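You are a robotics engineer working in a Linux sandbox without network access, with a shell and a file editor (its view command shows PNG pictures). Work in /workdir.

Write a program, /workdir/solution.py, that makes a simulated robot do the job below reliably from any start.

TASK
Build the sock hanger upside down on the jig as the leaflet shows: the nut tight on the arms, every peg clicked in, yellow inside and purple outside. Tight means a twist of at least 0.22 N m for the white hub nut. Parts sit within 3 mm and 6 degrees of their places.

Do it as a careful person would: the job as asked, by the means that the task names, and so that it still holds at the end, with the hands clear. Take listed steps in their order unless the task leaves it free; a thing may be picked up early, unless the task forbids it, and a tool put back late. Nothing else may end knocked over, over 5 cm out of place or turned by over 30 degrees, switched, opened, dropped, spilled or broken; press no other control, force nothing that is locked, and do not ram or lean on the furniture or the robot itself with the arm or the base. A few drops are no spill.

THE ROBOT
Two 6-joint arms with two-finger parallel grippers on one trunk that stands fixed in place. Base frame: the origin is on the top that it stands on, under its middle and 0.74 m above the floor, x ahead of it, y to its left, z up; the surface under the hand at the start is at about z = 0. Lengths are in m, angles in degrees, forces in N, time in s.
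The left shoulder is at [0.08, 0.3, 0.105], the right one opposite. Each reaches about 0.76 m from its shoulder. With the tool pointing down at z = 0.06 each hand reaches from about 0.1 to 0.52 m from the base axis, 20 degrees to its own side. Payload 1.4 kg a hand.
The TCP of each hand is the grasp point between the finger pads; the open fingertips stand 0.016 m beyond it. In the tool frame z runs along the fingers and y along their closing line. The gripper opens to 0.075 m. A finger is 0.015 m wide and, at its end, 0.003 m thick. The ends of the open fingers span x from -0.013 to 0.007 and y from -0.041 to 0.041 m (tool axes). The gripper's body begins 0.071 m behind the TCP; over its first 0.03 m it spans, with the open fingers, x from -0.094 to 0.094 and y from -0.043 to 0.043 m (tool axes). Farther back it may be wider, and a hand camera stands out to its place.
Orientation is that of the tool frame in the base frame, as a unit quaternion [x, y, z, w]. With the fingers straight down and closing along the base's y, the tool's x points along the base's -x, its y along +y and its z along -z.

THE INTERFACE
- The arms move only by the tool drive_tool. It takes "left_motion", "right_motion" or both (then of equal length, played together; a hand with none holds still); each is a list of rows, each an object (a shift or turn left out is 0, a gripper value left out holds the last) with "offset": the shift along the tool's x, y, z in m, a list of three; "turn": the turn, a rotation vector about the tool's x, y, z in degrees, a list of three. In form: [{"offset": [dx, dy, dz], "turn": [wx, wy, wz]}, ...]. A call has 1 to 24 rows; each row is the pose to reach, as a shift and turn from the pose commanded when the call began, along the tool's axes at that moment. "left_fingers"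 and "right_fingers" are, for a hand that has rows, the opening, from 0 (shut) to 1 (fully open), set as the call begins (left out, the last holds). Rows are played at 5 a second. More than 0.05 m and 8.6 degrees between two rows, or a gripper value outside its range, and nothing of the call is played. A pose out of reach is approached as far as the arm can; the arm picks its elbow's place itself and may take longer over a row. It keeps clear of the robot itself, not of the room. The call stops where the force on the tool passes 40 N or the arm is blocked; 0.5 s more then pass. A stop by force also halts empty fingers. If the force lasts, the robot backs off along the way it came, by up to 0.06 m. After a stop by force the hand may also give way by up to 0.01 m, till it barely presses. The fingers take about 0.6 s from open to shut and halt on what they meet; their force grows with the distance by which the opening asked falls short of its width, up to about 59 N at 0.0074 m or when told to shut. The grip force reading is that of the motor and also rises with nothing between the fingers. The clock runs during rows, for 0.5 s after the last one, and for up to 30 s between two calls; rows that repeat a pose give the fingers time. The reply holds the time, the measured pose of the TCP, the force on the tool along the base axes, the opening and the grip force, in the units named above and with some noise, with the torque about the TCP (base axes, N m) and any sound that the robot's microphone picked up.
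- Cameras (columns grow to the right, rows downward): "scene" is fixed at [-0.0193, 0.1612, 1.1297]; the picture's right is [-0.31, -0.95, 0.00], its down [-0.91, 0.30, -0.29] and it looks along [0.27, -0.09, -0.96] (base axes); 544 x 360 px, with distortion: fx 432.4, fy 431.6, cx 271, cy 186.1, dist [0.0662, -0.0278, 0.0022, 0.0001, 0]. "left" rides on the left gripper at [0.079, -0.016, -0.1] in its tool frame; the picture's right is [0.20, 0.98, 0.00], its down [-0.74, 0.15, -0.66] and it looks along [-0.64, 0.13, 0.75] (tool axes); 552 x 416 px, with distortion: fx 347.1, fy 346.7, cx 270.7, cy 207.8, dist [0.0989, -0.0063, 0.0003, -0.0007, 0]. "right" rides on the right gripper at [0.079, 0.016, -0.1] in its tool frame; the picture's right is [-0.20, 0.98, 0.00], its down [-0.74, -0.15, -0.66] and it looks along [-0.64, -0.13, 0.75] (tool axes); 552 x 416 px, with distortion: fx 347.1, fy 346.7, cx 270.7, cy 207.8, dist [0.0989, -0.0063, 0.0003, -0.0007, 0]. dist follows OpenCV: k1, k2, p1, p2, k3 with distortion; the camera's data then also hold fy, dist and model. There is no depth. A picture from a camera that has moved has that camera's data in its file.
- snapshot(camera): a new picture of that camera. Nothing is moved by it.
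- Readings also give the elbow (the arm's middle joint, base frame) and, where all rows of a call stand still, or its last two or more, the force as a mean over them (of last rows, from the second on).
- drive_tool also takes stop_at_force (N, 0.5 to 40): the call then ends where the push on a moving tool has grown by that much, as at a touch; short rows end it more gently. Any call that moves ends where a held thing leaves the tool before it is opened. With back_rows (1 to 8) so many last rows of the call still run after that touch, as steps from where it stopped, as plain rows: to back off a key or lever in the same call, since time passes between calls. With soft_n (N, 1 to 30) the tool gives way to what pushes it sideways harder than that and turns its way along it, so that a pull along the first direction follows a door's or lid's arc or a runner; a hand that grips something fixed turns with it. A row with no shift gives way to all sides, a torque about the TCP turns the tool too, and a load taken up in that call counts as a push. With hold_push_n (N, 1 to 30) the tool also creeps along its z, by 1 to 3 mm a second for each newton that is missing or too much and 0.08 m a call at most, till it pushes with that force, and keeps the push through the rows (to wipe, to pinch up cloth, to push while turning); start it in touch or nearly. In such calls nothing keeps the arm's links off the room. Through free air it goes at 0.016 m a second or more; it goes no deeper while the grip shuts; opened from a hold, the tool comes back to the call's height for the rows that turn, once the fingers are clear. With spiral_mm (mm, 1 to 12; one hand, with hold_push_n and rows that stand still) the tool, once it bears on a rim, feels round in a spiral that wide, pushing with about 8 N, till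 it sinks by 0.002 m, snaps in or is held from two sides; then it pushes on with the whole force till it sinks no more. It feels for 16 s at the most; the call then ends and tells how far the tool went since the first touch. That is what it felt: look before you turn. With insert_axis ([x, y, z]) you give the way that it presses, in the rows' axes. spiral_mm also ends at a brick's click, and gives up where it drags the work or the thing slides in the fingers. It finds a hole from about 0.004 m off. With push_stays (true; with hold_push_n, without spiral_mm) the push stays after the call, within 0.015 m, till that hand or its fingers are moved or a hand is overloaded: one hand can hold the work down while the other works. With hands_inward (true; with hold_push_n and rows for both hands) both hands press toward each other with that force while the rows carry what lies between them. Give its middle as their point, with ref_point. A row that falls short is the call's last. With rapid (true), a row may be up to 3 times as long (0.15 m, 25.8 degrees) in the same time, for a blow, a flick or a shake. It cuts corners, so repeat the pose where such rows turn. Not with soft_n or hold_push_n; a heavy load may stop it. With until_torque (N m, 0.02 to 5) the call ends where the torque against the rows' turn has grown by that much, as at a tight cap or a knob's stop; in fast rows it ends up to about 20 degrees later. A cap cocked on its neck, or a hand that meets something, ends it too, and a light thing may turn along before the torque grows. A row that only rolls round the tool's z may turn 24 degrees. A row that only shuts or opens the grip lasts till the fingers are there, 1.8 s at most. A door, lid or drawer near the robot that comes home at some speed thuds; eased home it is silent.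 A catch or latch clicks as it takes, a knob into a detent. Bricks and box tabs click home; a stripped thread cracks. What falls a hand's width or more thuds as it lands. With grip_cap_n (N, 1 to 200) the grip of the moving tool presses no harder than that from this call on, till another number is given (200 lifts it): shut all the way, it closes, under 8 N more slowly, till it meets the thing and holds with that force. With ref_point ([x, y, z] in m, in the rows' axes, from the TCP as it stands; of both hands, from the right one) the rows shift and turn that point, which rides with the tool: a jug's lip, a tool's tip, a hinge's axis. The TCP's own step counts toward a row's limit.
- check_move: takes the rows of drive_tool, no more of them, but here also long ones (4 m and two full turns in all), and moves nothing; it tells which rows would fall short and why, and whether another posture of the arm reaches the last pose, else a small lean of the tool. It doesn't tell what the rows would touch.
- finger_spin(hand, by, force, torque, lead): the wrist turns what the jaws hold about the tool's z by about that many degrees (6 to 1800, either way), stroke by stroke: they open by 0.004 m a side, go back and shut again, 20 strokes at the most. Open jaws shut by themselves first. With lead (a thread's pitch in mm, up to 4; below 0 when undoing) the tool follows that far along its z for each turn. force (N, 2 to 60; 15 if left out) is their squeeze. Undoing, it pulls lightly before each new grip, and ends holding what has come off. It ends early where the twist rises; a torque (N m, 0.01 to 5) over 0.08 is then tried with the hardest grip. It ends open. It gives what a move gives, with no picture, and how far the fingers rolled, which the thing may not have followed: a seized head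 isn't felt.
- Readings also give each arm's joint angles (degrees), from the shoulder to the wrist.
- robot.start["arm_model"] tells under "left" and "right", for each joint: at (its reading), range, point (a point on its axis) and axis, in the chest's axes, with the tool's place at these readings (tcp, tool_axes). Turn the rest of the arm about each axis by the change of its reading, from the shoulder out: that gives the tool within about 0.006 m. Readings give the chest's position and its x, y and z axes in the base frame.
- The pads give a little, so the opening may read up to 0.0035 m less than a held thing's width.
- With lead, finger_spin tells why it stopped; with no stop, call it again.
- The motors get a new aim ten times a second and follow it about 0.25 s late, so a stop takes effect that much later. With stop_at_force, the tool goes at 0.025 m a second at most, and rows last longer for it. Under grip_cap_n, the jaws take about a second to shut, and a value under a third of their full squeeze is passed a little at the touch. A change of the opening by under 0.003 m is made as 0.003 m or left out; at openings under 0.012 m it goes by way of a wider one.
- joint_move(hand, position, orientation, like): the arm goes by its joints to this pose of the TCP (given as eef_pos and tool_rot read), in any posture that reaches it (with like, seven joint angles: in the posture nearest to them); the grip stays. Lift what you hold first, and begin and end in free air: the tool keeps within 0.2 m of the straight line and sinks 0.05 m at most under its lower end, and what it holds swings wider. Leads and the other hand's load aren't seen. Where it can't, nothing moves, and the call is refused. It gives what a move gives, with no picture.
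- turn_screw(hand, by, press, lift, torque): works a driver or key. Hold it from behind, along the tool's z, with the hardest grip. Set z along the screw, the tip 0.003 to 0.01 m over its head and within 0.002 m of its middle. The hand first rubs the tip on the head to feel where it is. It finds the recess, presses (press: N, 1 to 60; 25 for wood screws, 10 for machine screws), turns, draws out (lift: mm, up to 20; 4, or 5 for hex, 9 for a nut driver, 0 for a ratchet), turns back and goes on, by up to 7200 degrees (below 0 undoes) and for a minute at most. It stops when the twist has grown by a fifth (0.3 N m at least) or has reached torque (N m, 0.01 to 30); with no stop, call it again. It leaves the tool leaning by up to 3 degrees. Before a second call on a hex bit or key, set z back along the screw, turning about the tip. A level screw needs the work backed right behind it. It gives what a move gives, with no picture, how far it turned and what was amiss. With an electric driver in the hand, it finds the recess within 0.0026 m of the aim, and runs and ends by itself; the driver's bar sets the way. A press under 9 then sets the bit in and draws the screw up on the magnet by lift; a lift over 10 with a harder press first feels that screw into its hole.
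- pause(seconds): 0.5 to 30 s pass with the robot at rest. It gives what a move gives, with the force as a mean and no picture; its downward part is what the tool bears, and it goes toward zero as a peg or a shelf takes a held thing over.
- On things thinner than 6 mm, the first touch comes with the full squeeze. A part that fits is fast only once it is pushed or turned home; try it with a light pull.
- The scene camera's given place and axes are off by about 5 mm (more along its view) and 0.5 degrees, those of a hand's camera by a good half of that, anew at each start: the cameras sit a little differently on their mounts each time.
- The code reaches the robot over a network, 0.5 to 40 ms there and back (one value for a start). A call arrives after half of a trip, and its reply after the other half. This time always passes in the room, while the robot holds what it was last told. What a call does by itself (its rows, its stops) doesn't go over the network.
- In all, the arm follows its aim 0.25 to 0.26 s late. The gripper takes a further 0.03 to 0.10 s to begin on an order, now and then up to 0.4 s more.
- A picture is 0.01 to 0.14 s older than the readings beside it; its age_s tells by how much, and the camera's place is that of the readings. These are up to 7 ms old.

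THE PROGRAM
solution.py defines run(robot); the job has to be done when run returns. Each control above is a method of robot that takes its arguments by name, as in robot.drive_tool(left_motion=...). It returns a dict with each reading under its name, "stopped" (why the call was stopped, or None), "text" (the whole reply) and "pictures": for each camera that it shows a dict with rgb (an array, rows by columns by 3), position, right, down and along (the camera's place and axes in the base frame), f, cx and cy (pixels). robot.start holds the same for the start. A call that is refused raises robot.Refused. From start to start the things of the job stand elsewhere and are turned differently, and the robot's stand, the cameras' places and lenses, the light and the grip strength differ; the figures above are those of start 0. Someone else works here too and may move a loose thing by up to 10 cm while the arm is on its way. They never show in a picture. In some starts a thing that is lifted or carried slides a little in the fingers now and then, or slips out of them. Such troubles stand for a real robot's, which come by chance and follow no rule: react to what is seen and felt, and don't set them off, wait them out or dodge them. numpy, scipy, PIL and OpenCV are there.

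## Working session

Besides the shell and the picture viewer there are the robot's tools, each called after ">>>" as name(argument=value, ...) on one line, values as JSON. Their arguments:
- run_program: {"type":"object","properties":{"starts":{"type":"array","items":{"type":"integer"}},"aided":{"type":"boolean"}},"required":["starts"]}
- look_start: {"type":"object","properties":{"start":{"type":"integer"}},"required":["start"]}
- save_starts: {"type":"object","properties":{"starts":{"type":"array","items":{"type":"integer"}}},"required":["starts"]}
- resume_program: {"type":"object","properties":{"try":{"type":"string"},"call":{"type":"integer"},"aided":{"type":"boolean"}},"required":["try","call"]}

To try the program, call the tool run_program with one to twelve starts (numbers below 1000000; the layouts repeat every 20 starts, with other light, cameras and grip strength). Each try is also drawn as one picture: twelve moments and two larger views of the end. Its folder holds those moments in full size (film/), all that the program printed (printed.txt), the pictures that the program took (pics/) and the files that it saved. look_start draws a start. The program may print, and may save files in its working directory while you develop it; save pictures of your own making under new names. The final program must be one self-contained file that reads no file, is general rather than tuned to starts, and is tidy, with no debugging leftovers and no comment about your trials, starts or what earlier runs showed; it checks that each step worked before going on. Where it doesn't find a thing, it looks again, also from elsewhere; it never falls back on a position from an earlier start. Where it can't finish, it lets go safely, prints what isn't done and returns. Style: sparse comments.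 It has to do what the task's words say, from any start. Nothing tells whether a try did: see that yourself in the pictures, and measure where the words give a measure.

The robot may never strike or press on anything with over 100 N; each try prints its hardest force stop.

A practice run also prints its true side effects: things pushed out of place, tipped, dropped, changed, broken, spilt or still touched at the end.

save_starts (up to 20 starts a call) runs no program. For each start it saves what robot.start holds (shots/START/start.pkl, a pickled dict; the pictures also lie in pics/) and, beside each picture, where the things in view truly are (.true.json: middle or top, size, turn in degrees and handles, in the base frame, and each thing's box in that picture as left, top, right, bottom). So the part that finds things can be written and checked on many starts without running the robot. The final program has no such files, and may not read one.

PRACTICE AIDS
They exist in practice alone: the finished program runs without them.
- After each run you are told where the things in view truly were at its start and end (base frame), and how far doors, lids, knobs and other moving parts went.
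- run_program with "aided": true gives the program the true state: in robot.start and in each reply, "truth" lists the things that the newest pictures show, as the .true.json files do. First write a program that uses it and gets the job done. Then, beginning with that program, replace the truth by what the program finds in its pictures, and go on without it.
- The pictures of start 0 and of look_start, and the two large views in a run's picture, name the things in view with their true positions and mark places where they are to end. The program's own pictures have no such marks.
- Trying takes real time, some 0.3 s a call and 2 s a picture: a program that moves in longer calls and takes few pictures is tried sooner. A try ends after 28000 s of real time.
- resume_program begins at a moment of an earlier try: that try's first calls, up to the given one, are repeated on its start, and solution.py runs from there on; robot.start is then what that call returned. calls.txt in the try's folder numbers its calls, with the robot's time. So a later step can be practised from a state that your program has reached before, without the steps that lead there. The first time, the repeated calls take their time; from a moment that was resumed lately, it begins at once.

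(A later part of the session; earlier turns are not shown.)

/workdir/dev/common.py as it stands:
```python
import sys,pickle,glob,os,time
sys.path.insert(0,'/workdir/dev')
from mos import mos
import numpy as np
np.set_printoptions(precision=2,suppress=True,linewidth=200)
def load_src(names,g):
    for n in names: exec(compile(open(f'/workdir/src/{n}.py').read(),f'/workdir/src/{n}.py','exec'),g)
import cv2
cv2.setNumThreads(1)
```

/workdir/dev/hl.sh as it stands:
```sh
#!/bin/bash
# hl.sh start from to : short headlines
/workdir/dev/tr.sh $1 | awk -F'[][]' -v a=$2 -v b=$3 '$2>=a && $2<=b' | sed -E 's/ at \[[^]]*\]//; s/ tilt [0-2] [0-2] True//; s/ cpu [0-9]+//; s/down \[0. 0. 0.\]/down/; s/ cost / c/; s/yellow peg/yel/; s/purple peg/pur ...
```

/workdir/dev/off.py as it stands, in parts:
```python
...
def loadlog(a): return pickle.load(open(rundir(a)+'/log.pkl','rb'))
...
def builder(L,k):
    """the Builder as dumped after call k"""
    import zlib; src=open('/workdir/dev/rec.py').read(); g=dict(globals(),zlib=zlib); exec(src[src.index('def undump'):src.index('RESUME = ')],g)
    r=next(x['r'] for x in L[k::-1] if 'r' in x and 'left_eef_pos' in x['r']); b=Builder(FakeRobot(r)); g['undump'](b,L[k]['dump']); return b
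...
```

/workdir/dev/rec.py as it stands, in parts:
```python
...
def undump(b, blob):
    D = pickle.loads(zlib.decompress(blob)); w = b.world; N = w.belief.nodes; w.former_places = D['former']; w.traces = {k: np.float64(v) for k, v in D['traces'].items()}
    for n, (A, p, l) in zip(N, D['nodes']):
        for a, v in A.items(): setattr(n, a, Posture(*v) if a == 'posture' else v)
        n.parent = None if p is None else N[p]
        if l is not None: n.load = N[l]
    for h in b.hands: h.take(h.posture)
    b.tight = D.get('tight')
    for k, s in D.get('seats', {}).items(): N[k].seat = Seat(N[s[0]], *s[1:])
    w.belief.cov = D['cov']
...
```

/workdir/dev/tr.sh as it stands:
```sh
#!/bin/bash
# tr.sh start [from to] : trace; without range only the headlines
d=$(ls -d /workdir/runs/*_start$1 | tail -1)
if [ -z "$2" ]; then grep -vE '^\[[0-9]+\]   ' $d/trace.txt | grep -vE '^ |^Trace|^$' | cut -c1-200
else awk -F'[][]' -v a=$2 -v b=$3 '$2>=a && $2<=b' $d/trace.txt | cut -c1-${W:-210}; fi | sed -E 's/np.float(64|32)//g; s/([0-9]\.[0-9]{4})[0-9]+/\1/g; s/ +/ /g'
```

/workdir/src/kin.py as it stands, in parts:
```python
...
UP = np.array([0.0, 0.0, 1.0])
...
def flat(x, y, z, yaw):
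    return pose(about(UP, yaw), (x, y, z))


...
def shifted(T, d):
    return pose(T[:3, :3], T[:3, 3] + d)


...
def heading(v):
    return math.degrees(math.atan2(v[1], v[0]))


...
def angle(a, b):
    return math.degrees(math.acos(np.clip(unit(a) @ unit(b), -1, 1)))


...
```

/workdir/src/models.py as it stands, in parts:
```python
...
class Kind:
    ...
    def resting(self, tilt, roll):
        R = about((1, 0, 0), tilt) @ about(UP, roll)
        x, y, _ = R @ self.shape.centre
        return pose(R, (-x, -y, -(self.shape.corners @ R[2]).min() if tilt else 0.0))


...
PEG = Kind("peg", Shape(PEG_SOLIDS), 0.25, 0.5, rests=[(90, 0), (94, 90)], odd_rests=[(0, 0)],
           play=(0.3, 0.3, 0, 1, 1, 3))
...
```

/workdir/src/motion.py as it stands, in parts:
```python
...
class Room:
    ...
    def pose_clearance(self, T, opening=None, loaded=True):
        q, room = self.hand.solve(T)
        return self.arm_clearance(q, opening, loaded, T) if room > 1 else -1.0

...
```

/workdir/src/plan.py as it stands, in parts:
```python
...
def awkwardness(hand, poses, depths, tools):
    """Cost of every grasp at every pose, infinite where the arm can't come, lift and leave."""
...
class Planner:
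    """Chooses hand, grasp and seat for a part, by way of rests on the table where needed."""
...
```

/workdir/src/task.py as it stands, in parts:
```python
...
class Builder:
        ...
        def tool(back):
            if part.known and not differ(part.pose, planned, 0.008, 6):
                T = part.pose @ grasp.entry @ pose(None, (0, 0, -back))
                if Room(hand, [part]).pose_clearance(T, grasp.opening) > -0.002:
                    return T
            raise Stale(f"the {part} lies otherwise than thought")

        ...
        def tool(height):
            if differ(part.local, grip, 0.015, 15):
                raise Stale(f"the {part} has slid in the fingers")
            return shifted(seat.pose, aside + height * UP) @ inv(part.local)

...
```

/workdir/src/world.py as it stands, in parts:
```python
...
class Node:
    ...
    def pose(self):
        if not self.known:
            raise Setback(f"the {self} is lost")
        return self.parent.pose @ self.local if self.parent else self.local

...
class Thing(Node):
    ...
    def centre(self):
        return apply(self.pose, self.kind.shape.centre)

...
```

```bash
cd /workdir; rm -rf runs/058_start* runs/059_start*; bash dev/hl.sh 413 1100 2070 | grep -vE 'PICK|PUT|click|down|gripped' | awk '{ if ($2=="swung") printf "%s %.1f/%.1f ", $1, $3, $4; else print "\n" $0 }' | cut -c1-600 | head -90
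```

```text
[1112] MARK
[1119] -0.2/-1.3 [1122] -1.2/-1.3 [1125] 0.7/-1.2 [1128] -1.8/-1.3 [1131] 0.2/-1.3 [1134] -0.6/-1.3 
[1134] strays [-0.43 -1.95 1.09 -3.29 0.46 -1.1 -3.39 -4.91 -1.88 -6.25 -2.51 -4.06]
[1157] 2.7/-0.7 [1180] -1.1/-1.0 [1204] 1.8/-0.2 [1226] 1.6/0.1 [1248] -1.2/0.2 [1272] 1.2/0.2 [1295] -1.7/0.3 [1318] 1.3/0.5 [1342] -0.5/-0.2 [1364] 1.4/0.1 [1386] -1.3/0.0 [1408] 1.8/0.1 [1427] -0.4/0.2 [1446] -0.5/0.1 [1467] -0.9/0.1 [1470] -0.5/0.1 [1473] 1.9/0.1 [1476] -0.8/0.0 [1479] 1.1/0.1 [1482] -0.2/0.1 [1485] 2.1/0.1 
[1488] twist pur 0.5131 -1.497

[1491] twist pur 0.5961 -2.879

[1497] twist pur 0.7694 -1.152

[1497] strays [-0.66 3.41 -1.39 1.96 -0.48 3.45 -0.2 3.87 -0.93 2.42 -0.02 3.91]
[1522] -1.5/-0.7 [1545] 1.7/-0.2 [1567] -0.6/-0.4 [1588] -0.1/-0.3 [1610] 1.5/0.3 [1632] -0.3/-0.5 [1654] -0.9/-0.5 [1676] 1.7/-0.1 [1698] -1.2/-0.4 [1717] 1.0/-0.4 [1737] -0.3/-0.2 [1756] -0.3/-0.2 [1759] -0.2/-0.2 [1762] -0.6/-0.3 [1765] -0.2/-0.3 [1768] 0.8/-0.3 [1771] -0.1/-0.3 [1774] -1.3/-0.4 
[1777] twist pur 0.5752 -2.854

[1780] twist pur 0.6393 -2.211

[1785] twist pur 0.846 -1.465

[1788] twist pur 0.512 -2.753

[1788] strays [-0.38 -1.06 -0.48 1.54 -0.21 -2.4 -1.07 -1.74 -1.17 0.85 -0.89 -3.09]
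[1813] -1.0/-0.3 [1835] 2.1/-0.3 [1857] 0.6/-0.5 [1879] 1.9/-0.1 [1901] -0.9/-0.4 [1923] 1.4/0.0 [1943] -0.6/0.1 [1962] -0.4/-0.1 [1965] -0.5/-0.1 [1968] -0.2/-0.2 [1971] -0.4/-0.1 [1974] 0.6/-0.0 [1977] -0.3/-0.3 [1980] 1.6/-0.2 
[1983] twist pur 0.559 -5.796
[2001] 0.8/-0.0 
[2004] twist pur 1.034 -0.4573

[2007] twist pur 0.6451 -2.846

[2010] twist pur 0.507 -3.119
[2028] 0.4/0.1 
[2031] twist pur 3.931 3.248
[2049] 0.5/-0.1 
[2049] strays [-1. -0.44 0.93 1.69 -0.6 2.71 -1.24 -0.68 0.69 1.45 -0.84 2.47]
```

```bash
cd /workdir; for d in runs/033_* runs/041_* runs/057_start4{00,12,18}; do [ -f $d/trace.txt ] || continue; echo; echo "== $d"; grep -E '^\[[0-9]+\] (swung|strays)' $d/trace.txt | sed 's/np.float64//g' | awk '{ gsub(/[][]/," "); if ($2=="swung") { if ($1-last>12) printf "*"; printf "%.1f/%.1f ", $3, $4; last=$1 } else printf "| " }' | cut -c1-900; done; W=140 bash dev/tr.sh 413 1136 1157
```

```text
== runs/033_start77
*2.6/-0.6 1.7/-0.4 -0.7/-0.6 3.1/-0.7 1.2/-0.6 -1.2/-0.7 | *-0.4/-1.2 *-0.4/-1.5 *1.0/-1.4 *1.1/-1.7 *-0.7/-1.4 *-0.2/-1.5 *-0.4/1.5 *-0.6/0.9 *-0.3/0.8 *-0.6/0.7 -0.4/0.6 -1.8/0.7 -1.1/1.2 -0.5/1.0 -0.5/0.9 -0.6/0.9 | 

== runs/033_start78
*0.7/-0.5 2.1/-0.6 0.8/-0.7 1.2/-0.6 1.4/-0.5 1.3/-0.4 | *-0.0/-1.2 *0.9/-1.6 *-0.4/-1.5 *-0.4/-1.7 *-0.3/-1.6 *0.3/-1.8 *-0.2/-1.6 *0.6/0.0 0.5/0.1 -0.3/0.1 -0.4/0.1 -0.4/0.1 0.0/0.2 -0.3/0.2 | 

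== runs/033_start81
*2.4/-0.7 2.1/-0.7 2.0/-0.6 2.4/-0.6 2.7/-0.7 2.1/-0.6 | *0.2/-1.7 *0.5/-1.6 *0.1/-1.8 *0.0/-1.8 *-0.3/-1.5 *-0.2/-1.6 *0.0/-0.1 0.0/-0.0 0.5/-0.1 -0.2/0.0 0.1/-0.1 -0.3/-0.1 -0.2/0.1 | 

== runs/033_start84
*3.6/-0.3 2.8/-0.2 1.3/-0.4 2.6/-0.6 3.5/-0.5 3.8/-0.5 | *1.0/-1.4 *-0.2/-1.4 *-0.5/-1.4 *0.4/-1.6 *-0.4/-1.6 *0.4/-1.5 *-0.5/-1.3 *0.1/-0.5 *0.4/-0.2 0.2/-0.3 -0.6/-0.3 0.5/-0.3 -0.4/-0.4 1.0/-0.4 -0.1/-0.3 | 

== runs/033_start86
*1.3/-0.2 1.2/-0.1 -0.7/-0.2 1.3/-0.1 1.1/-0.1 1.5/-0.2 | *-0.9/-0.6 *-0.6/1.2 *-0.6/-0.7 *-1.0/1.4 *-0.2/1.5 *-0.3/-1.2 *-0.4/-1.6 *0.6/-1.6 *-0.4/-0.6 *-0.6/-0.2 -0.7/-0.2 -0.5/-0.1 -0.0/-0.2 -0.1/-0.0 -0.4/-0.1 0.5/-0.2 | 

== runs/033_start89
*1.1/-1.2 1.3/-1.2 0.4/-1.2 0.7/-0.9 1.6/-0.8 1.3/-0.9 | *0.4/-1.5 *0.8/-1.9 *-0.2/-1.8 *-0.7/-1.9 *-0.1/-2.0 *0.6/-2.0 *-0.1/-0.0 0.5/0.1 0.2/0.0 0.5/0.0 -0.7/0.1 -0.1/0.0 0.5/0.0 | 

== runs/041_start140
*0.7/-0.5 1.8/-1.1 1.5/-0.7 1.2/-0.9 1.2/-0.8 2.6/-0.8 | *0.4/-1.7 *-0.2/-1.5 *0.0/-1.7 *-0.6/-1.7 *1.0/-1.5 *0.7/-1.7 *0.2/-1.6 *0.6/-0.4 *0.2/-0.1 0.4/-0.1 -0.3/-0.1 0.5/-0.0 -0.7/-0.1 0.7/0.0 0.5/-0.1 | 

== runs/041_start143
*0.9/-0.2 1.3/-0.2 1.5/-0.2 0.6/-0.3 1.2/-0.2 0.5/-0.0 | *0.1/-1.2 *0.7/-1.8 *0.2/-1.7 *-0.9/-1.7 *1.4/-0.0 *0.8/-1.5 *0.4/-1.8 *0.0/-0.8 *0.4/-0.3 -0.3/-0.2 0.6/-0.3 0.4/-0.4 0.8/-0.2 0.4/-0.2 0.4/-0.2 | 

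== runs/041_start145
*1.1/-0.9 2.4/-0.7 2.9/-0.8 -0.3/-1.0 1.2/-0.9 1.3/-1.1 | *0.8/-1.9 *0.4/-1.8 *-0.0/-1.8 *-0.1/-1.8 *-1.0/-1.9 *1.3/0.2 *0.4/-1.9 *-0.2/-1.7 *0.6/-0.9 *0.2/-0.0 0.4/-0.3 0.8/-0.1 -0.2/-0.2 -0.5/-0.3 0.2/-0.2 0.1/-0.2 | 

== runs/041_start146

== runs/041_start149
*2.7/-0.7 1.6/0.2 0.5/0.1 1.7/0.1 2.6/0.0 2.3/-0.0 | *0.7/-2.1 *-0.5/-1.9 *-0.9/-1.9 *-0.4/1.1 *1.0/-1.9 *-0.4/-1.9 *1.0/-1.9 *-0.3/-1.7 *0.0/-0.6 *0.7/0.0 0.7/-0.2 -0.4/-0.0 0.3/-0.0 -0.9/-0.0 -0.5/-0.1 -0.3/-0.0 | 

== runs/041_start159
*0.6/-0.9 1.4/-1.0 -0.2/-0.7 2.0/-0.3 1.3/-1.1 2.7/-1.0 | *-0.7/-1.3 *-0.1/-1.3 *0.4/-1.3 *-0.3/-1.1 *1.1/-1.4 *-0.7/-1.3 *-0.1/-0.2 *0.3/0.4 -0.7/0.4 -0.3/0.5 0.2/0.6 0.4/0.6 -0.4/0.5 -0.6/0.5 | 

== runs/057_start400
*2.2/-0.3 2.6/-0.7 2.4/-0.3 1.7/-0.2 2.0/-0.3 1.4/-0.3 *1.9/-0.6 2.3/-0.7 2.3/-0.5 1.8/-0.7 2.1/-0.5 1.4/-0.5 | *1.5/-1.6 *0.8/-1.5 *-0.5/-1.5 *0.0/-1.6 *0.0/-1.3 *-1.4/-1.5 *-0.3/1.5 *0.2/-1.5 *0.4/-0.6 *0.1/0.1 -0.8/0.0 0.3/-0.3 0.4/-0.1 0.1/-0.1 0.8/-0.2 -0.2/-0.0 *0.7/0.0 *0.1/0.1 | 

== runs/057_start412
*2.3/-0.9 2.0/-0.8 1.7/-0.9 2.0/-0.6 1.8/-0.6 3.4/-0.6 *2.0/-0.5 1.7/-0.3 1.4/-0.4 1.7/-0.3 1.6/-0.4 3.1/-0.2 | *1.0/-1.8 *0.5/-2.0 *-0.8/-1.7 *1.1/-0.2 *0.3/-1.4 *0.8/-2.0 *-0.7/-1.8 *0.8/-1.8 *-0.5/-1.7 *0.3/-1.7 *0.1/-1.9 *-0.2/-0.2 *0.3/-0.1 -0.4/-0.5 -0.0/-0.1 0.3/-0.2 0.2/-0.2 -0.2/-0.3 -0.5/-0.2 *0.2/0.1 *-1.1/0.2 *-1.0/-0.0 | 

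== runs/057_start418
*-0.5/-0.1 -0.1/-0.4 0.9/-0.5 0.6/-0.2 1.4/-0.5 -3.3/-0.6 *-1.3/-0.9 | *-0.2/-0.8 *-0.3/-1.2 *0.3/-1.1 *-0.4/1.8 *-0.2/1.9 *-0.0/0.3 *0.2/0.3 *-0.3/-0.1 0.3/-0.1 -0.1/-0.1 -0.1/-0.1 0.7/-0.1 -0.4/0.0 -0.2/-0.2 *-0.2/-0.5 | 
[1136] l 1795 tcp [385.55 225.9 153.95] lag [ 0.6 0.16 -0.74] F [-3.8, 1.8, -1.4] M [0.02, -0.02, 0.06] w 0.0296 0.1 
[1138] look arm 89 s57 r4 x1|arm 86 s54 r3 x0|nut 89 s29 r3 x1 +4pegs
[1139] l 1798 tcp [388.16 226.19 141.42] lag [ 0.1 -0.54 0.39] F [-0.9, -0.2, 0.0] M [0.0, 0.02, -0.04] w 0.0296 0 settle [ 0.14 -0.4
[1140] look arm 89 s60 r3 x5|arm 84 s51 r3 x4|pur 58 s96 r4 x1 +3pegs
[1141] l 1800 tcp [391.49 225.59 124.61] lag [ 0.02 0.44 -2.54] F [0.1, -1.1, 0.7] M [0.0, -0.03, 0.0] w 0.0296 0.1 
[1142] l 1803 tcp [391.34 225.38 123.23] lag [0.33 0.5 0.8 ] F [-0.2, -0.2, -0.4] M [0.03, -0.03, -0.01] w 0.0296 0 settle [0.23 0.09 
[1143] l 1805 tcp [391.62 225.46 123.84] lag [0.03 0.3 0.2 ] F [-0.63, 0.17, -0.27] M [-0.02, -0.01, -0.03] w 0.0152 13.9 
[1144] l 1806 tcp [389.26 225.2 123.93] lag [-0.34 1.04 -0.13] F [2.0, -0.2, -0.4] M [0.0, 0.07, -0.05] w 0.0152 14 
[1145] l 1807 tcp [388.03 224.89 124.07] lag [-1.71 0.66 -0.48] F [1.2, 0.3, 0.3] M [0.0, 0.04, -0.04] w 0.0152 14.3 
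[1146] l 1808 tcp [386.59 224.38 123.89] lag [-3.3 1.04 -0.58] F [1.2, 0.3, 0.7] M [0.0, -0.03, 0.02] w 0.0152 13.6 
[1147] l 1809 tcp [385.68 224.76 124.09] lag [-5.73 1.48 -1.04] F [2.2, 0.1, 1.4] M [0.02, -0.04, -0.02] w 0.0152 13.2 
[1148] l 1810 tcp [382.07 224.66 124.06] lag [-4.89 0.58 -0.98] F [4.9, -0.2, 2.5] M [-0.05, -0.01, -0.05] w 0.0152 13.7 
[1149] l 1811 tcp [381.94 224.72 123.77] lag [-1.6 -0.38 -0.15] F [0.1, 0.8, -0.1] M [-0.02, 0.0, 0.01] w 0.0152 14.3 
[1150] l 1812 tcp [381.55 224.86 123.7 ] lag [-1.2 -0.28 0.05] F [-1.27, 0.72, -1.04] M [-0.04, -0.03, 0.01] w 0.0292 0.1 
[1151] l 1814 tcp [376.4 225.33 151.47] lag [-0.74 -1.53 3.54] F [0.7, 0.2, -0.8] M [0.0, -0.02, -0.02] w 0.0292 0 
[1152] l 1815 tcp [371.63 226.05 180.43] lag [-0.82 -0.79 0.48] F [-0.8, 1.1, -0.9] M [-0.02, 0.02, -0.03] w 0.0292 0 
[1154] l 1818 tcp [371.63 225.93 180.52] lag [-0.82 -0.69 0.38] F [0.63, 0.35, 0.32] M [0.01, -0.02, 0.04] w 0.0042 0.2 
[1155] l 1822 tcp [365.84 200.56 209.03] lag [-0.59 -1.96 1.06] F [0.7, 0.2, 0.8] M [0.01, -0.01, 0.0] w 0.0042 0.1 
[1157] look jig 94 s38 r4 x4|arm 54 s56 r8 x9|arm 73 s52 r6 x1|arm 86 s59 r3 x1|arm 77 s64 r3 x1|blo 96 s100 r3 x1|hub 49 s38 r2 x1|nut 54
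[1157] swung 2.723 -0.6564
```

```bash
cd /workdir; bash dev/hl.sh 404 860 1010 | head -40; W=175 bash dev/tr.sh 404 930 948
```

```text
[860] click 15 1
[863] PICK yel [ 0.37 -0.24 0.04] right c1.515 w 0.0155 lean 20 20 to [0.32 0.09 0.08]
[873] gripped yel 0.0151 0.0155 ((0.0010), 0.1825)
[876] PUT yel [ 0.37 -0.24 0.06] right c1.015 w 0.0151 lean 20 20 to [0.32 0.09 0.08]
[877] DROPPED 4 18 [0.3782, -0.2004, 0.1876] 0
[877] SETBACK the yel slipped out ['install', '_fake', 'set_down', 'hover', 'travel', 'play']
[877] search yel [ 0.39 -0.2 0.03]
[881] PICK yel [ 0.44 -0.25 0.01] right c13.96 w 0.0118 lean 3 0 to [ 0.02 -0.12 0.01] tilt 92 94 False
[894] gripped yel 0.011 0.0118 ((0.0003), 0.2285)
[897] PUT yel [ 0.44 -0.25 0.02] right c11.81 w 0.011 lean 2 0 to [0.02 0.12 0.01] tilt 92 94 False
[908] PICK yel [0.04 0.12 0.01] left c8.248 w 0.0118 lean 27 66 to [0.32 0.09 0.08] tilt 93 0 True
[925] gripped yel 0.0112 0.0118 ((0.0003), 0.2104)
[928] PUT yel [0.04 0.12 0.02] left c6.078 w 0.011 lean 27 66 to [0.32 0.09 0.08] tilt 93 0 True
[937] down [ 1.41 -0.64 7.23]
[943] relax 2.618
[943] click 19.5 0
[943] touch 0.0049
[945] stale the yel has slid in the fingers
[945] PUT yel [0.3 0.09 0.12] left c5.42 w 0.011 lean 63 63 to [0.32 0.09 0.09]
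[948] stale the yel has slid in the fingers
[948] PUT yel [0.32 0.08 0.11] left c7.834 w 0.011 lean 59 60 to [ 0.28 -0.19 0.02] tilt 2 0 False
[958] down [ 1.78 -2.42 2.48]
[961] PICK yel [ 0.27 -0.19 0.04] left c1.644 w 0.0118 lean 21 20 to [0.32 0.09 0.09]
[971] gripped yel 0.0112 0.0118 ((0.0006), 0.0943)
[974] PUT yel [ 0.28 -0.19 0.06] left c0.8186 w 0.0112 lean 20 20 to [0.32 0.09 0.09]
[983] down [-2.77 1.84 -3.19]
[984] SETBACK the yel does not go in ['install', '_fake', 'set_down']
[984] PUT yel [0.32 0.09 0.13] left c3.037 w 0.011 lean 18 20 to [ 0.27 -0.19 0.02] tilt 2 0 False
[987] gone pur 0.1277
[993] down [-0.9 0.97 0.73]
[996] PICK yel [ 0.27 -0.19 0.04] right c3.505 w 0.0155 lean 20 20 to [0.32 0.09 0.09]
[1009] gripped yel 0.0151 0.0155 ((0.0006), 0.1544)
[931] look arm 82 s67 r5 x12|arm 59 s26 r3 x7|arm 70 s28 r3 x6|arm 91 s35 r10 x2|nut 11 s82 r3 x0|yel 50 s89 r5 x5|yel* 53 s64 r9 x2|yel 45 s40 r3 x0|lea 13 s35 r11 x11|nut 
[932] l 1574 tcp [306.33 94.9 130.29] lag [ 1.05 -0.94 1.91] F [-0.6, -0.4, -0.2] M [-0.01, -0.01, -0.04] w 0.011 60.1 {'stops so far': '1, the hardest at 40 N'}
[933] look arm 68 s54 r4 x12|arm 36 s34 r3 x4|arm 74 s40 r3 x1|arm 51 s40 r3 x3|arm 92 s63 r13 x1|blo 85 s30 r4 x2|nut 23 s85 r3 x1|yel 55 s90 r4 x22|yel* 57 s64 r5 x1|yel 4
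[934] l 1577 tcp [306.84 93.77 130.49] lag [-0.08 0.24 0.45] F [-1.7, 0.7, -0.5] M [0.0, 0.0, -0.02] w 0.011 60 {'stops so far': '1, the hardest at 40 N'} settle [-0.07
[935] l 1579 tcp [308.26 93.16 124.32] lag [-1.89 0.49 -8.95] F [-3.9, 0.7, 2.4] M [0.12, 0.1, 0.04] w 0.011 60.6 {'stops so far': '1, the hardest at 40 N'}
[936] l 1581 tcp [307.38 92.92 123.4 ] lag [ -3.41 3.03 -12.15] F [-1.8, 1.0, 1.5] M [0.05, 0.02, -0.04] w 0.011 59.7 {'stops so far': '1, the hardest at 40 N'}
[937] look arm 42 s55 r4 x14|arm 58 s30 r3 x45|arm 50 s47 r5 x8|arm 56 s33 r5 x20|arm 88 s68 r15 x14|nut 20 s83 r3 x1|yel 62 s88 r4 x20|yel* 51 s60 r5 x1|yel 57 s83 r3 x1|ye
[937] down [0. 0. 0.] [ 1.41 -0.64 7.23]
[938] l 1582 tcp [306.35 92.18 121.31] lag [-16.6 17.26 -48.54] F [-3.2, 1.2, 8.1] M [0.07, 0.07, 0.04] w 0.011 60.3 {'stops so far': '1, the hardest at 40 N'}
[939] l 1584 tcp [303.63 91.17 115.63] lag [-30.49 34.96 -72.49] F [0.4, 0.7, 11.8] M [0.01, -0.05, -0.04] w 0.011 59.9 {'stops so far': '1, the hardest at 40 N'}
[940] l 1585 tcp [301.05 89.93 112.99] lag [-46.51 55.57 -96.2 ] F [-1.1, 0.0, 15.0] M [0.02, -0.15, -0.08] w 0.011 60.2 {'stops so far': '1, the hardest at 40 N'}
[941] l 1586 tcp [298.93 90.13 109.37] lag [ -64.86 76.43 -114.97] F [0.3, -1.4, 16.7] M [-0.08, -0.17, -0.03] w 0.011 60 left hand out of reach, approached as far as th
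[943] relax 2.618
[943] click 19.5 0
[943] touch 0.0049
[944] l 1589 tcp [307.11 91.4 125.56] lag [-1.05 -2.2 6.3 ] F [1.5, -0.6, -1.8] M [-0.04, -0.11, 0.01] w 0.011 60.3 {'stops so far': '1, the hardest at 40 N'}
[945] l 1590 tcp [308.18 91.89 132.53] lag [-0.95 -0.56 7.19] F [2.5, -1.6, -2.8] M [-0.11, -0.1, 0.0] w 0.011 59.4 {'stops so far': '1, the hardest at 40 N'}
[945] stale the yellow peg has slid in the fingers
[945] PUT yellow peg [0.3 0.09 0.12] left cost 5.42 w 0.011 at [-15.87 -2.17 30.92] lean 63 63 to [0.32 0.09 0.09] tilt 1 0 True cpu 159
[946] l 1591 tcp [314.28 91.16 123.88] lag [12.57 -4.88 14.62] F [-10.2, 4.7, 3.6] M [0.18, 0.3, 0.03] w 0.011 60.2 {'stops so far': '1, the hardest at 40 N'}
[948] look arm 80 s72 r6 x36|arm 46 s27 r5 x4|arm 81 s51 r7 x12|arm 47 s36 r4 x17|arm 88 s65 r15 x54|blo 67 s30 r5 x2|hub 18 s26 r5 x3|nut 18 s63 r5 x2|yel 65 s90 r6 x37|yel
[948] stale the yellow peg has slid in the fingers
[948] PUT yellow peg [0.32 0.08 0.11] left cost 7.834 w 0.011 at [ 6.58 -0.06 32.72] lean 59 60 to [ 0.28 -0.19 0.02] tilt 2 0 False cpu 159
```

```bash
cd /workdir; bash dev/tr.sh 407 | grep -E 'PICK|PUT|SETBACK|stale' | tail -42 | head -26 | cut -c1-190; sed -n '/def best/,/def touches/p' src/plan.py
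```

```text
[1660] PUT yellow peg [0.23 0.3 0.02] left cost 10.98 w 0.0149 at [-0.02 5.48 32.95] lean 2 1 to [0.22 0.28 0.01] tilt 93 90 False cpu 324
[1670] PICK yellow peg [0.24 0.3 0.01] left cost 13.86 w 0.0155 at [ 0. 6.62 32.03] lean 2 2 to [0.16 0.43 0.01] tilt 91 90 False cpu 327
[1686] PUT yellow peg [0.23 0.3 0.02] left cost 10.98 w 0.0147 at [-0.07 5.89 33.33] lean 2 3 to [0.16 0.43 0.01] tilt 92 90 False cpu 329
[1696] PICK yellow peg [0.15 0.45 0.01] left cost 13.8 w 0.0155 at [ 0. 6.23 31.76] lean 2 0 to [0.16 0.43 0.01] tilt 91 90 False cpu 332
[1714] PUT yellow peg [0.15 0.45 0.02] left cost 10.98 w 0.0147 at [-0.34 6.12 33.72] lean 3 1 to [0.16 0.43 0.01] tilt 93 90 False cpu 334
[1724] PICK yellow peg [0.14 0.45 0.01] left cost 13.89 w 0.0155 at [ 0. 6.89 32.81] lean 1 0 to [0.16 0.43 0.01] tilt 92 90 False cpu 337
[1740] PUT yellow peg [0.15 0.45 0.02] left cost 10.98 w 0.0146 at [ 0.35 5.51 36.85] lean 2 3 to [0.16 0.43 0.01] tilt 94 90 False cpu 339
[1750] PICK yellow peg [0.15 0.45 0.01] left cost 13.87 w 0.0155 at [ 0. 6.9 34.12] lean 0 1 to [0.16 0.43 0.01] tilt 92 90 False cpu 342
[1766] PUT yellow peg [0.15 0.45 0.02] left cost 10.98 w 0.0146 at [-0.19 7.24 34.22] lean 2 2 to [0.16 0.43 0.01] tilt 93 90 False cpu 345
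[1776] PICK yellow peg [0.15 0.45 0.01] left cost 13.87 w 0.0155 at [ 0. 6.92 32.75] lean 1 3 to [0.16 0.43 0.01] tilt 92 90 False cpu 348
[1792] PUT yellow peg [0.14 0.45 0.02] left cost 10.99 w 0.0147 at [-0.2 6.11 32.81] lean 1 4 to [0.16 0.43 0.01] tilt 93 90 False cpu 350
[1802] SETBACK the yellow peg does not stay as it is put ['install']
[1802] PICK yellow peg [0.15 0.45 0.01] left cost 13.81 w 0.0155 at [ 0. 6.38 33.43] lean 0 1 to [0.22 0.3 0.01] tilt 92 90 False cpu 354
[1818] PUT yellow peg [0.15 0.45 0.02] left cost 10.99 w 0.0147 at [ 0.25 5.91 34.17] lean 1 3 to [0.22 0.3 0.01] tilt 93 90 False cpu 358
[1828] PICK yellow peg [0.24 0.32 0.01] left cost 13.98 w 0.0155 at [ 0. 6.7 31.63] lean 1 2 to [0.22 0.3 0.01] tilt 91 90 False cpu 362
[1844] PUT yellow peg [0.24 0.32 0.02] left cost 10.99 w 0.0149 at [-0.17 5.24 30.79] lean 1 2 to [0.22 0.28 0.01] tilt 92 90 False cpu 365
[1854] PICK yellow peg [0.23 0.3 0.01] left cost 13.8 w 0.0155 at [ 0. 6.35 32.14] lean 1 2 to [0.22 0.28 0.01] tilt 91 90 False cpu 369
[1870] PUT yellow peg [0.23 0.3 0.02] left cost 10.99 w 0.0149 at [-0.04 4.24 32.09] lean 2 3 to [0.22 0.28 0.01] tilt 93 90 False cpu 372
[1880] PICK yellow peg [0.24 0.3 0.01] left cost 13.88 w 0.0155 at [ 0. 6.86 33.02] lean 2 1 to [0.22 0.28 0.01] tilt 91 90 False cpu 377
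[1896] PUT yellow peg [0.24 0.3 0.02] left cost 10.99 w 0.0149 at [-0.01 5.91 33.01] lean 3 1 to [0.22 0.28 0.01] tilt 93 90 False cpu 380
[1906] PICK yellow peg [0.24 0.3 0.01] left cost 13.82 w 0.0155 at [ 0. 6.42 32.53] lean 2 1 to [0.22 0.28 0.01] tilt 92 90 False cpu 384
[1922] PUT yellow peg [0.24 0.3 0.02] left cost 10.99 w 0.0149 at [ 0.04 5.23 32.22] lean 3 1 to [0.22 0.28 0.01] tilt 93 90 False cpu 386
[1932] PICK yellow peg [0.24 0.3 0.01] left cost 13.91 w 0.0155 at [ 0. 6.55 31.39] lean 1 2 to [0.22 0.28 0.01] tilt 91 90 False cpu 391
[1948] PUT yellow peg [0.24 0.3 0.02] left cost 10.99 w 0.0146 at [-0.28 4.93 34.53] lean 1 3 to [0.22 0.28 0.01] tilt 92 90 False cpu 393
[1958] PICK yellow peg [0.23 0.3 0.01] left cost 13.92 w 0.0155 at [ 0. 6.53 33.15] lean 3 2 to [0.22 0.28 0.01] tilt 91 90 False cpu 398
[1974] PUT yellow peg [0.23 0.3 0.02] left cost 10.98 w 0.0145 at [-0.03 5.29 37.06] lean 4 2 to [0.22 0.35 0.01] tilt 94 90 False cpu 402
    def best(self, goals, stops=()):
        move = self.plan(goals)
        if move is None or move.cost > REGRASP_COST + 5:
            seats = [*goals, *stops, *self.rests()]
            move = self.plan(seats) or move
            if not self.held and (move is None or len(self.shunned) > 1):
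                self.grasps = self.grasps + self.skewed()
                move = self.plan(seats) or move
        return move

    def touches(self, hand, draws, hook):
```

```bash
cd /workdir/dev; sed -n '80,140p' off.py; cat p5.py; cat m1.py; cat ed.py; bash tr.sh 407 | grep -E 'PICK|PUT|SETBACK|stale|DROP' | awk -F'[][]' '$2>1150 && $2<1400' | cut -c1-170 | head -20
```

```text
    return im
def builder(L,k):
    """the Builder as dumped after call k"""
    import zlib; src=open('/workdir/dev/rec.py').read(); g=dict(globals(),zlib=zlib); exec(src[src.index('def undump'):src.index('RESUME = ')],g)
    r=next(x['r'] for x in L[k::-1] if 'r' in x and 'left_eef_pos' in x['r']); b=Builder(FakeRobot(r)); g['undump'](b,L[k]['dump']); return b
def scatter(panels,bad,size=520):
    ims=[]
    for name,x,y in panels:
        im=np.full((size,size,3),255,np.uint8); f=lambda v,a:20+(v-a.min())/(np.ptp(a)+1e-9)*(size-40)
        for u,v,b in zip(f(x,x),size-f(y,y),bad): cv2.circle(im,(int(u),int(v)),3,(0,0,255) if b else (0,160,0),-1)
        cv2.putText(im,f'{name} x {x.min():.0f}..{x.max():.0f} y {y.min():.0f}..{y.max():.0f}',(5,14),0,.5,(0,0,0),1); cv2.rectangle(im,(0,0),(size-1,size-1),0,1); ims.append(im)
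    cv2.imwrite('/workdir/v/a.png',np.hstack(ims))
from off import *
np.set_printoptions(precision=3,suppress=True,linewidth=200)
LY=40
for st in map(int,sys.argv[1:]):
    w,H=synth(st); S=spread(1,1,1,1,1,1); t0=time.time()
    for h in H: h.take(Posture(PARKED.copy(),np.zeros(6),0.02))
    w.hub.put(w.jig.pose@flat(0,0,.07,0),S,parent=w.jig); w.nut.put(w.hub.pose@flat(0,0,.015,0),S,parent=w.hub)
    for a,yaw in zip(w.arms,range(0,360,60)): a.put(w.hub.pose@flat(*direction(yaw)*PIN_RADIUS/1000,yaw),S,parent=w.hub)
    if st==0:
        p=min((p for p in w.pegs if p.known and p.colour=='purple'),key=lambda p:np.linalg.norm(p.centre[:2]-(.323,-.34))) if all(p.known for p in w.pegs) else next(p for p in w.pegs if not p.known)
        p.lay(w.tray.pose@flat(.06,-.04,.016,LY)@PEG.rests[0],1,1)
    out=[]
    for colour,x in PEG_HOLES.items():
        parts=[p for p in w.pegs if p.colour==colour]
        places=[[Seat(arm,flat(x/1000,0,ARM_HEIGHT/1000,yaw),STEM/1000,True) for yaw in (0,180)] for arm in w.arms]
        while parts:
            p,pl=next_pair(H,parts,places); s=''; stops=[]
            for _ in range(5):
                m=Planner(H,p).best(pl,stops)
                if not m: s+='NONE'; p.put(pl[0].pose,S,parent=pl[0].holder); break
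                stops=m.stops; T=m.seat.pose@m.grasp.tool
                s+=m.hand.side[0]+('E' if end_on(m.grasp.tool) else '')+('%d'%angle(T[:3,2],-UP) if m.seat.final else 't' if m.seat.depth else '_')
                p.put(m.seat.pose,S,parent=m.seat.holder if m.seat.depth else None)
                if m.seat.final: break
            out.append(s); parts.remove(p); places=[q for q in places if q is not pl]
    print(st,*out,round(time.time()-t0),flush=True)
# mover stress: is there a grasp or drag after a random shift?
from off import *
import time
np.set_printoptions(precision=3,suppress=True,linewidth=200)
half=int(sys.argv[1]); N=int(sys.argv[2]); rng=np.random.default_rng(half+10); tot=dict(plain=0,skew=0,drag=0,none=0); bad=[]
for st in range(half%2,20,2):
    w,H=synth(st); hub0=w.hub.pose
    for part in [w.hub,w.nut,*w.arms]:
        if not part.known or part is w.hub and part.pose[2,2]>.9: continue
        if part is not w.hub: w.hub.put(w.jig.pose@flat(0,0,.07,0),spread(1,1,1,1,1,1))
        T0=part.pose
        for k in range(N):
            for _ in range(50):
                T=shifted(T0,rng.uniform(.05,.1)*direction(rng.uniform(0,360))); pts=apply(T,part.kind.shape.probes)
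                if apply(inv(w.axes()),pts)[:,0].max()<.425 and STAND.distance(pts).min()>.003 and all(t.kind.shape.distance(apply(inv(t.pose),pts*(1,1,0)+z*UP)).min()>.008 for t in w.present() if t is not part for z in (0.001,.01,.06)): break
            else: continue
            part.lay(T,1,1); p=Planner(H,part); res=None; t=time.time()
            for hand,room in zip(p.hands,p.rooms):
                c=awkwardness(hand,[T],[0],[g.tool for g in p.grasps])[0]
                if any(p.workable(room,p.origin,p.grasps[j]) for j in np.argsort(c)[:np.isfinite(c).sum()]): res='plain'; break
            if not res: res='skew' if p.skewed() else 'drag' if p.drag(0) else 'none'
            tot[res]+=1
            if res in('none',): print(st,part,res,part.centre,round(heading(T[:3,0])),'jig frame',apply(inv(w.axes()),part.centre)[:2],round(time.time()-t),flush=True); bad.append((st,w.things.index(part),T))
            part.lay(T0,1,1)
print(tot); pickle.dump(bad,open(f'/tmp/bad{half}.pkl','wb'))
def ed(path,*pairs):
    path='/workdir/src/'+path+'.py' if '/' not in path else path
    s=open(path).read()
    for a,b in zip(pairs[::2],pairs[1::2]):
        if isinstance(a,tuple):
            assert s.count(a[0])==1,(s.count(a[0]),a[0]); i=s.index(a[0]); j=s.index(a[1],i+1) if a[1] else len(s); s=s[:i]+b+s[j:]
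        else:
            assert s.count(a)==1,(s.count(a),a); s=s.replace(a,b)
    open(path,'w').write(s)
[1159] PUT yellow peg [0.2 0.39 0.02] left cost 10.95 w 0.0147 at [ 0.24 4.13 33.85] lean 3 1 to [0.21 0.37 0.01] tilt 94 90 False cpu 227
[1169] PICK yellow peg [0.21 0.39 0.01] left cost 13.8 w 0.0155 at [ 0. 6.42 32.29] lean 3 2 to [0.21 0.37 0.01] tilt 91 90 False cpu 230
[1187] PUT yellow peg [0.21 0.39 0.02] left cost 10.95 w 0.0147 at [ 0.37 4.02 35.19] lean 4 1 to [0.21 0.37 0.01] tilt 94 90 False cpu 232
[1197] PICK yellow peg [0.2 0.39 0.01] left cost 13.89 w 0.0155 at [ 0. 6.97 31.75] lean 5 3 to [0.21 0.37 0.01] tilt 91 90 False cpu 236
[1213] PUT yellow peg [0.21 0.39 0.02] left cost 10.96 w 0.0149 at [ 0.09 5.42 32.18] lean 5 2 to [0.21 0.37 0.01] tilt 94 90 False cpu 238
[1223] PICK yellow peg [0.2 0.39 0.01] left cost 13.86 w 0.0155 at [ 0. 7.03 34.6 ] lean 1 1 to [0.21 0.37 0.01] tilt 91 90 False cpu 241
[1239] PUT yellow peg [0.21 0.39 0.02] left cost 10.95 w 0.0146 at [-0.15 6.07 35.3 ] lean 1 2 to [0.21 0.37 0.01] tilt 93 90 False cpu 243
[1249] SETBACK the yellow peg does not stay as it is put ['install']
[1249] PICK yellow peg [0.21 0.39 0.01] left cost 13.89 w 0.0155 at [ 0. 6.65 31.91] lean 1 2 to [0.2 0.37 0.01] tilt 91 90 False cpu 246
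[1265] PUT yellow peg [0.21 0.39 0.02] left cost 10.96 w 0.0149 at [-0.06 5.07 32.84] lean 1 3 to [0.2 0.37 0.01] tilt 93 90 False cpu 248
[1275] PICK yellow peg [0.2 0.39 0.01] left cost 13.78 w 0.0155 at [ 0. 6.44 31.44] lean 2 1 to [0.21 0.37 0.01] tilt 91 90 False cpu 252
[1291] PUT yellow peg [0.2 0.39 0.02] left cost 10.96 w 0.015 at [ 0.06 5.2 30.74] lean 4 0 to [0.21 0.37 0.01] tilt 94 90 False cpu 254
[1301] PICK yellow peg [0.21 0.39 0.01] left cost 13.92 w 0.0155 at [ 0. 6.91 31.48] lean 4 2 to [0.21 0.37 0.01] tilt 91 90 False cpu 257
[1317] PUT yellow peg [0.2 0.39 0.02] left cost 10.96 w 0.0149 at [-0.15 5.82 31.41] lean 4 1 to [0.21 0.37 0.01] tilt 93 90 False cpu 259
[1327] PICK yellow peg [0.21 0.39 0.01] left cost 13.87 w 0.0155 at [ 0. 6.71 33.05] lean 1 0 to [0.21 0.37 0.01] tilt 91 90 False cpu 262
[1343] PUT yellow peg [0.21 0.39 0.02] left cost 10.96 w 0.0147 at [-0.1 5.98 33.52] lean 2 1 to [0.21 0.37 0.01] tilt 93 90 False cpu 263
[1353] PICK yellow peg [0.21 0.39 0.01] left cost 13.78 w 0.0155 at [ 0. 6.3 33.72] lean 1 2 to [0.21 0.37 0.01] tilt 91 90 False cpu 266
[1371] PUT yellow peg [0.2 0.39 0.02] left cost 10.97 w 0.0146 at [ 0.06 4.05 35.21] lean 1 4 to [0.21 0.37 0.01] tilt 93 90 False cpu 269
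[1381] PICK yellow peg [0.2 0.39 0.01] left cost 13.76 w 0.0155 at [ 0. 6.36 30.73] lean 4 2 to [0.21 0.37 0.01] tilt 91 90 False cpu 272
[1397] PUT yellow peg [0.21 0.39 0.02] left cost 10.96 w 0.0149 at [-0.24 6.03 29.95] lean 5 2 to [0.21 0.37 0.01] tilt 93 90 False cpu 274
```

```bash
cd /workdir/dev; grep -n "PEG = \|PEG,\|steady\|rests" ../src/models.py ../src/shape.py ../src/world.py | head -20; cat > q6.py <<'E'
from off import *
np.set_printoptions(precision=3,suppress=True,linewidth=200)
L=loadlog('057:407')
for k in (1696,1724,1750,1828):
    b=builder(L,k); w=b.world
    part=[p for p in w.pegs if p.known and p.pose[2,2]<.3 and p.centre[1]>.25][0]
    rest=min((PEG.resting(t,r) for t,r in ((90,0),(94,90),(90,180),(94,270))),key=lambda R:-R[2,:3]@part.pose[2,:3])
    print(k,part,'centre',part.centre*1000,'up in peg',part.pose[2,:3],'z',part.pose[2,3]*1000,'rest',rest[2,:3],rest[2,3]*1000,'yaw',heading(part.pose[:3,2]))
    p=Planner(b.hands,part); hand,room=p.hands[0],p.rooms[0]
    for T,name in ((part.pose,'est'),(flat(*part.pose[:2,3],0,heading(part.pose[:3,2])-heading(rest[:3,2]))@shifted(rest,-rest[:3,3]*(1,1,0)),'ideal')):
        c=awkwardness(hand,[T],[0],[g.tool for g in p.grasps])[0]
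        print(name,[(j,round(angle(p.grasps[j].tool[:3,2],-UP)),round(float(c[j]),1),round(1000*room.pose_clearance(T@p.grasps[j].tool,p.grasps[j].opening,False),1)) for j in np.argsort(c)[:np.isfinite(c).sum()] if angle(p.grasps[j].tool[:3,2],-UP)<66])
E
python q6.py | cut -c1-420
```

```text
../src/models.py:33:    """A sort of thing: its shape, the coloured marks it is found by and the ways it rests."""
../src/models.py:35:    def __init__(self, name, shape, error, score, marks=None, rests=((0, 0),), period=360,
../src/models.py:36:                 twins=(), play=(0, 0, 0, 0, 0, 0), fitted_above=-1.0, odd_rests=()):
../src/models.py:40:        self.steady = [self.resting(*rest) for rest in rests]
../src/models.py:41:        self.rests = self.steady + [self.resting(*rest) for rest in odd_rests]
../src/models.py:74:           rests=[(55, 10), (55, 170)] + [(139.5, roll) for roll in range(30, 360, 60)],
../src/models.py:75:           odd_rests=[(0, 0), (180, 0)],
../src/models.py:81:           0.1, 0.68, rests=[(0, 0), (90, 0), (-90, 0), (180, 0)],
../src/models.py:86:           0.15, 0.58, rests=[(0, 0), (118, 0), (180, 0)])
../src/models.py:87:PEG = Kind("peg", Shape(PEG_SOLIDS), 0.25, 0.5, rests=[(90, 0), (94, 90)], odd_rests=[(0, 0)],
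../src/world.py:272:        self.pegs = [Thing(belief, PEG, colour) for colour in PEG_HOLES for _ in range(6)]
../src/world.py:550:                           self._guess(view, thing, thing.kind.rests, blob, coloured - mask)]
../src/world.py:614:        rests = [*part.kind.rests, *itertools.starmap(part.kind.resting, attitudes)]
../src/world.py:615:        guesses = [(*match, part) for match in self._guess(view, part, rests, blob, claimed)]
../src/world.py:654:    def _guess(self, view, thing, rests, blob, claimed):
../src/world.py:661:        for rest in rests:
1696 yellow peg centre [145.639 451.349   5.732] up in peg [-0.011  1.    -0.024] z 6.23628554190071 rest [0. 1. 0.] 6.2 yaw 119.93048786584166
est [(np.int64(66), 62, 1.2, np.float64(1.1)), (np.int64(26), 60, 1.3, np.float64(-4.8)), (np.int64(68), 56, 1.6, np.float64(1.1))]
ideal [(np.int64(66), 62, 1.1, np.float64(2.0)), (np.int64(26), 60, 1.2, np.float64(-3.9)), (np.int64(68), 56, 1.5, np.float64(2.0))]
1724 yellow peg centre [144.376 450.101   5.638] up in peg [-0.001  1.    -0.027] z 6.215946454763088 rest [0. 1. 0.] 6.2 yaw 119.64817017632886
est [(np.int64(66), 62, 1.2, np.float64(1.2)), (np.int64(26), 60, 1.3, np.float64(-4.7)), (np.int64(68), 56, 1.6, np.float64(1.2))]
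ideal [(np.int64(66), 62, 1.1, np.float64(2.0)), (np.int64(26), 60, 1.2, np.float64(-3.9)), (np.int64(68), 56, 1.5, np.float64(2.0))]
1750 yellow peg centre [145.309 450.348   5.639] up in peg [-0.001  1.    -0.027] z 6.226988163689312 rest [0. 1. 0.] 6.2 yaw 120.2724320046774
est [(np.int64(66), 62, 1.2, np.float64(1.2)), (np.int64(26), 60, 1.3, np.float64(-4.7)), (np.int64(68), 56, 1.6, np.float64(1.2))]
ideal [(np.int64(66), 62, 1.1, np.float64(2.0)), (np.int64(26), 60, 1.2, np.float64(-3.9)), (np.int64(68), 56, 1.5, np.float64(2.0))]
1828 yellow peg centre [235.705 316.466   5.762] up in peg [ 0.007  1.    -0.024] z 6.273263384902121 rest [0. 1. 0.] 6.2 yaw 60.26932995326721
est [(np.int64(66), 62, 1.2, np.float64(1.2)), (np.int64(26), 60, 1.3, np.float64(-4.7)), (np.int64(68), 56, 1.6, np.float64(1.2))]
ideal [(np.int64(66), 62, 1.1, np.float64(2.0)), (np.int64(26), 60, 1.2, np.float64(-3.9)), (np.int64(68), 56, 1.5, np.float64(2.0))]
```

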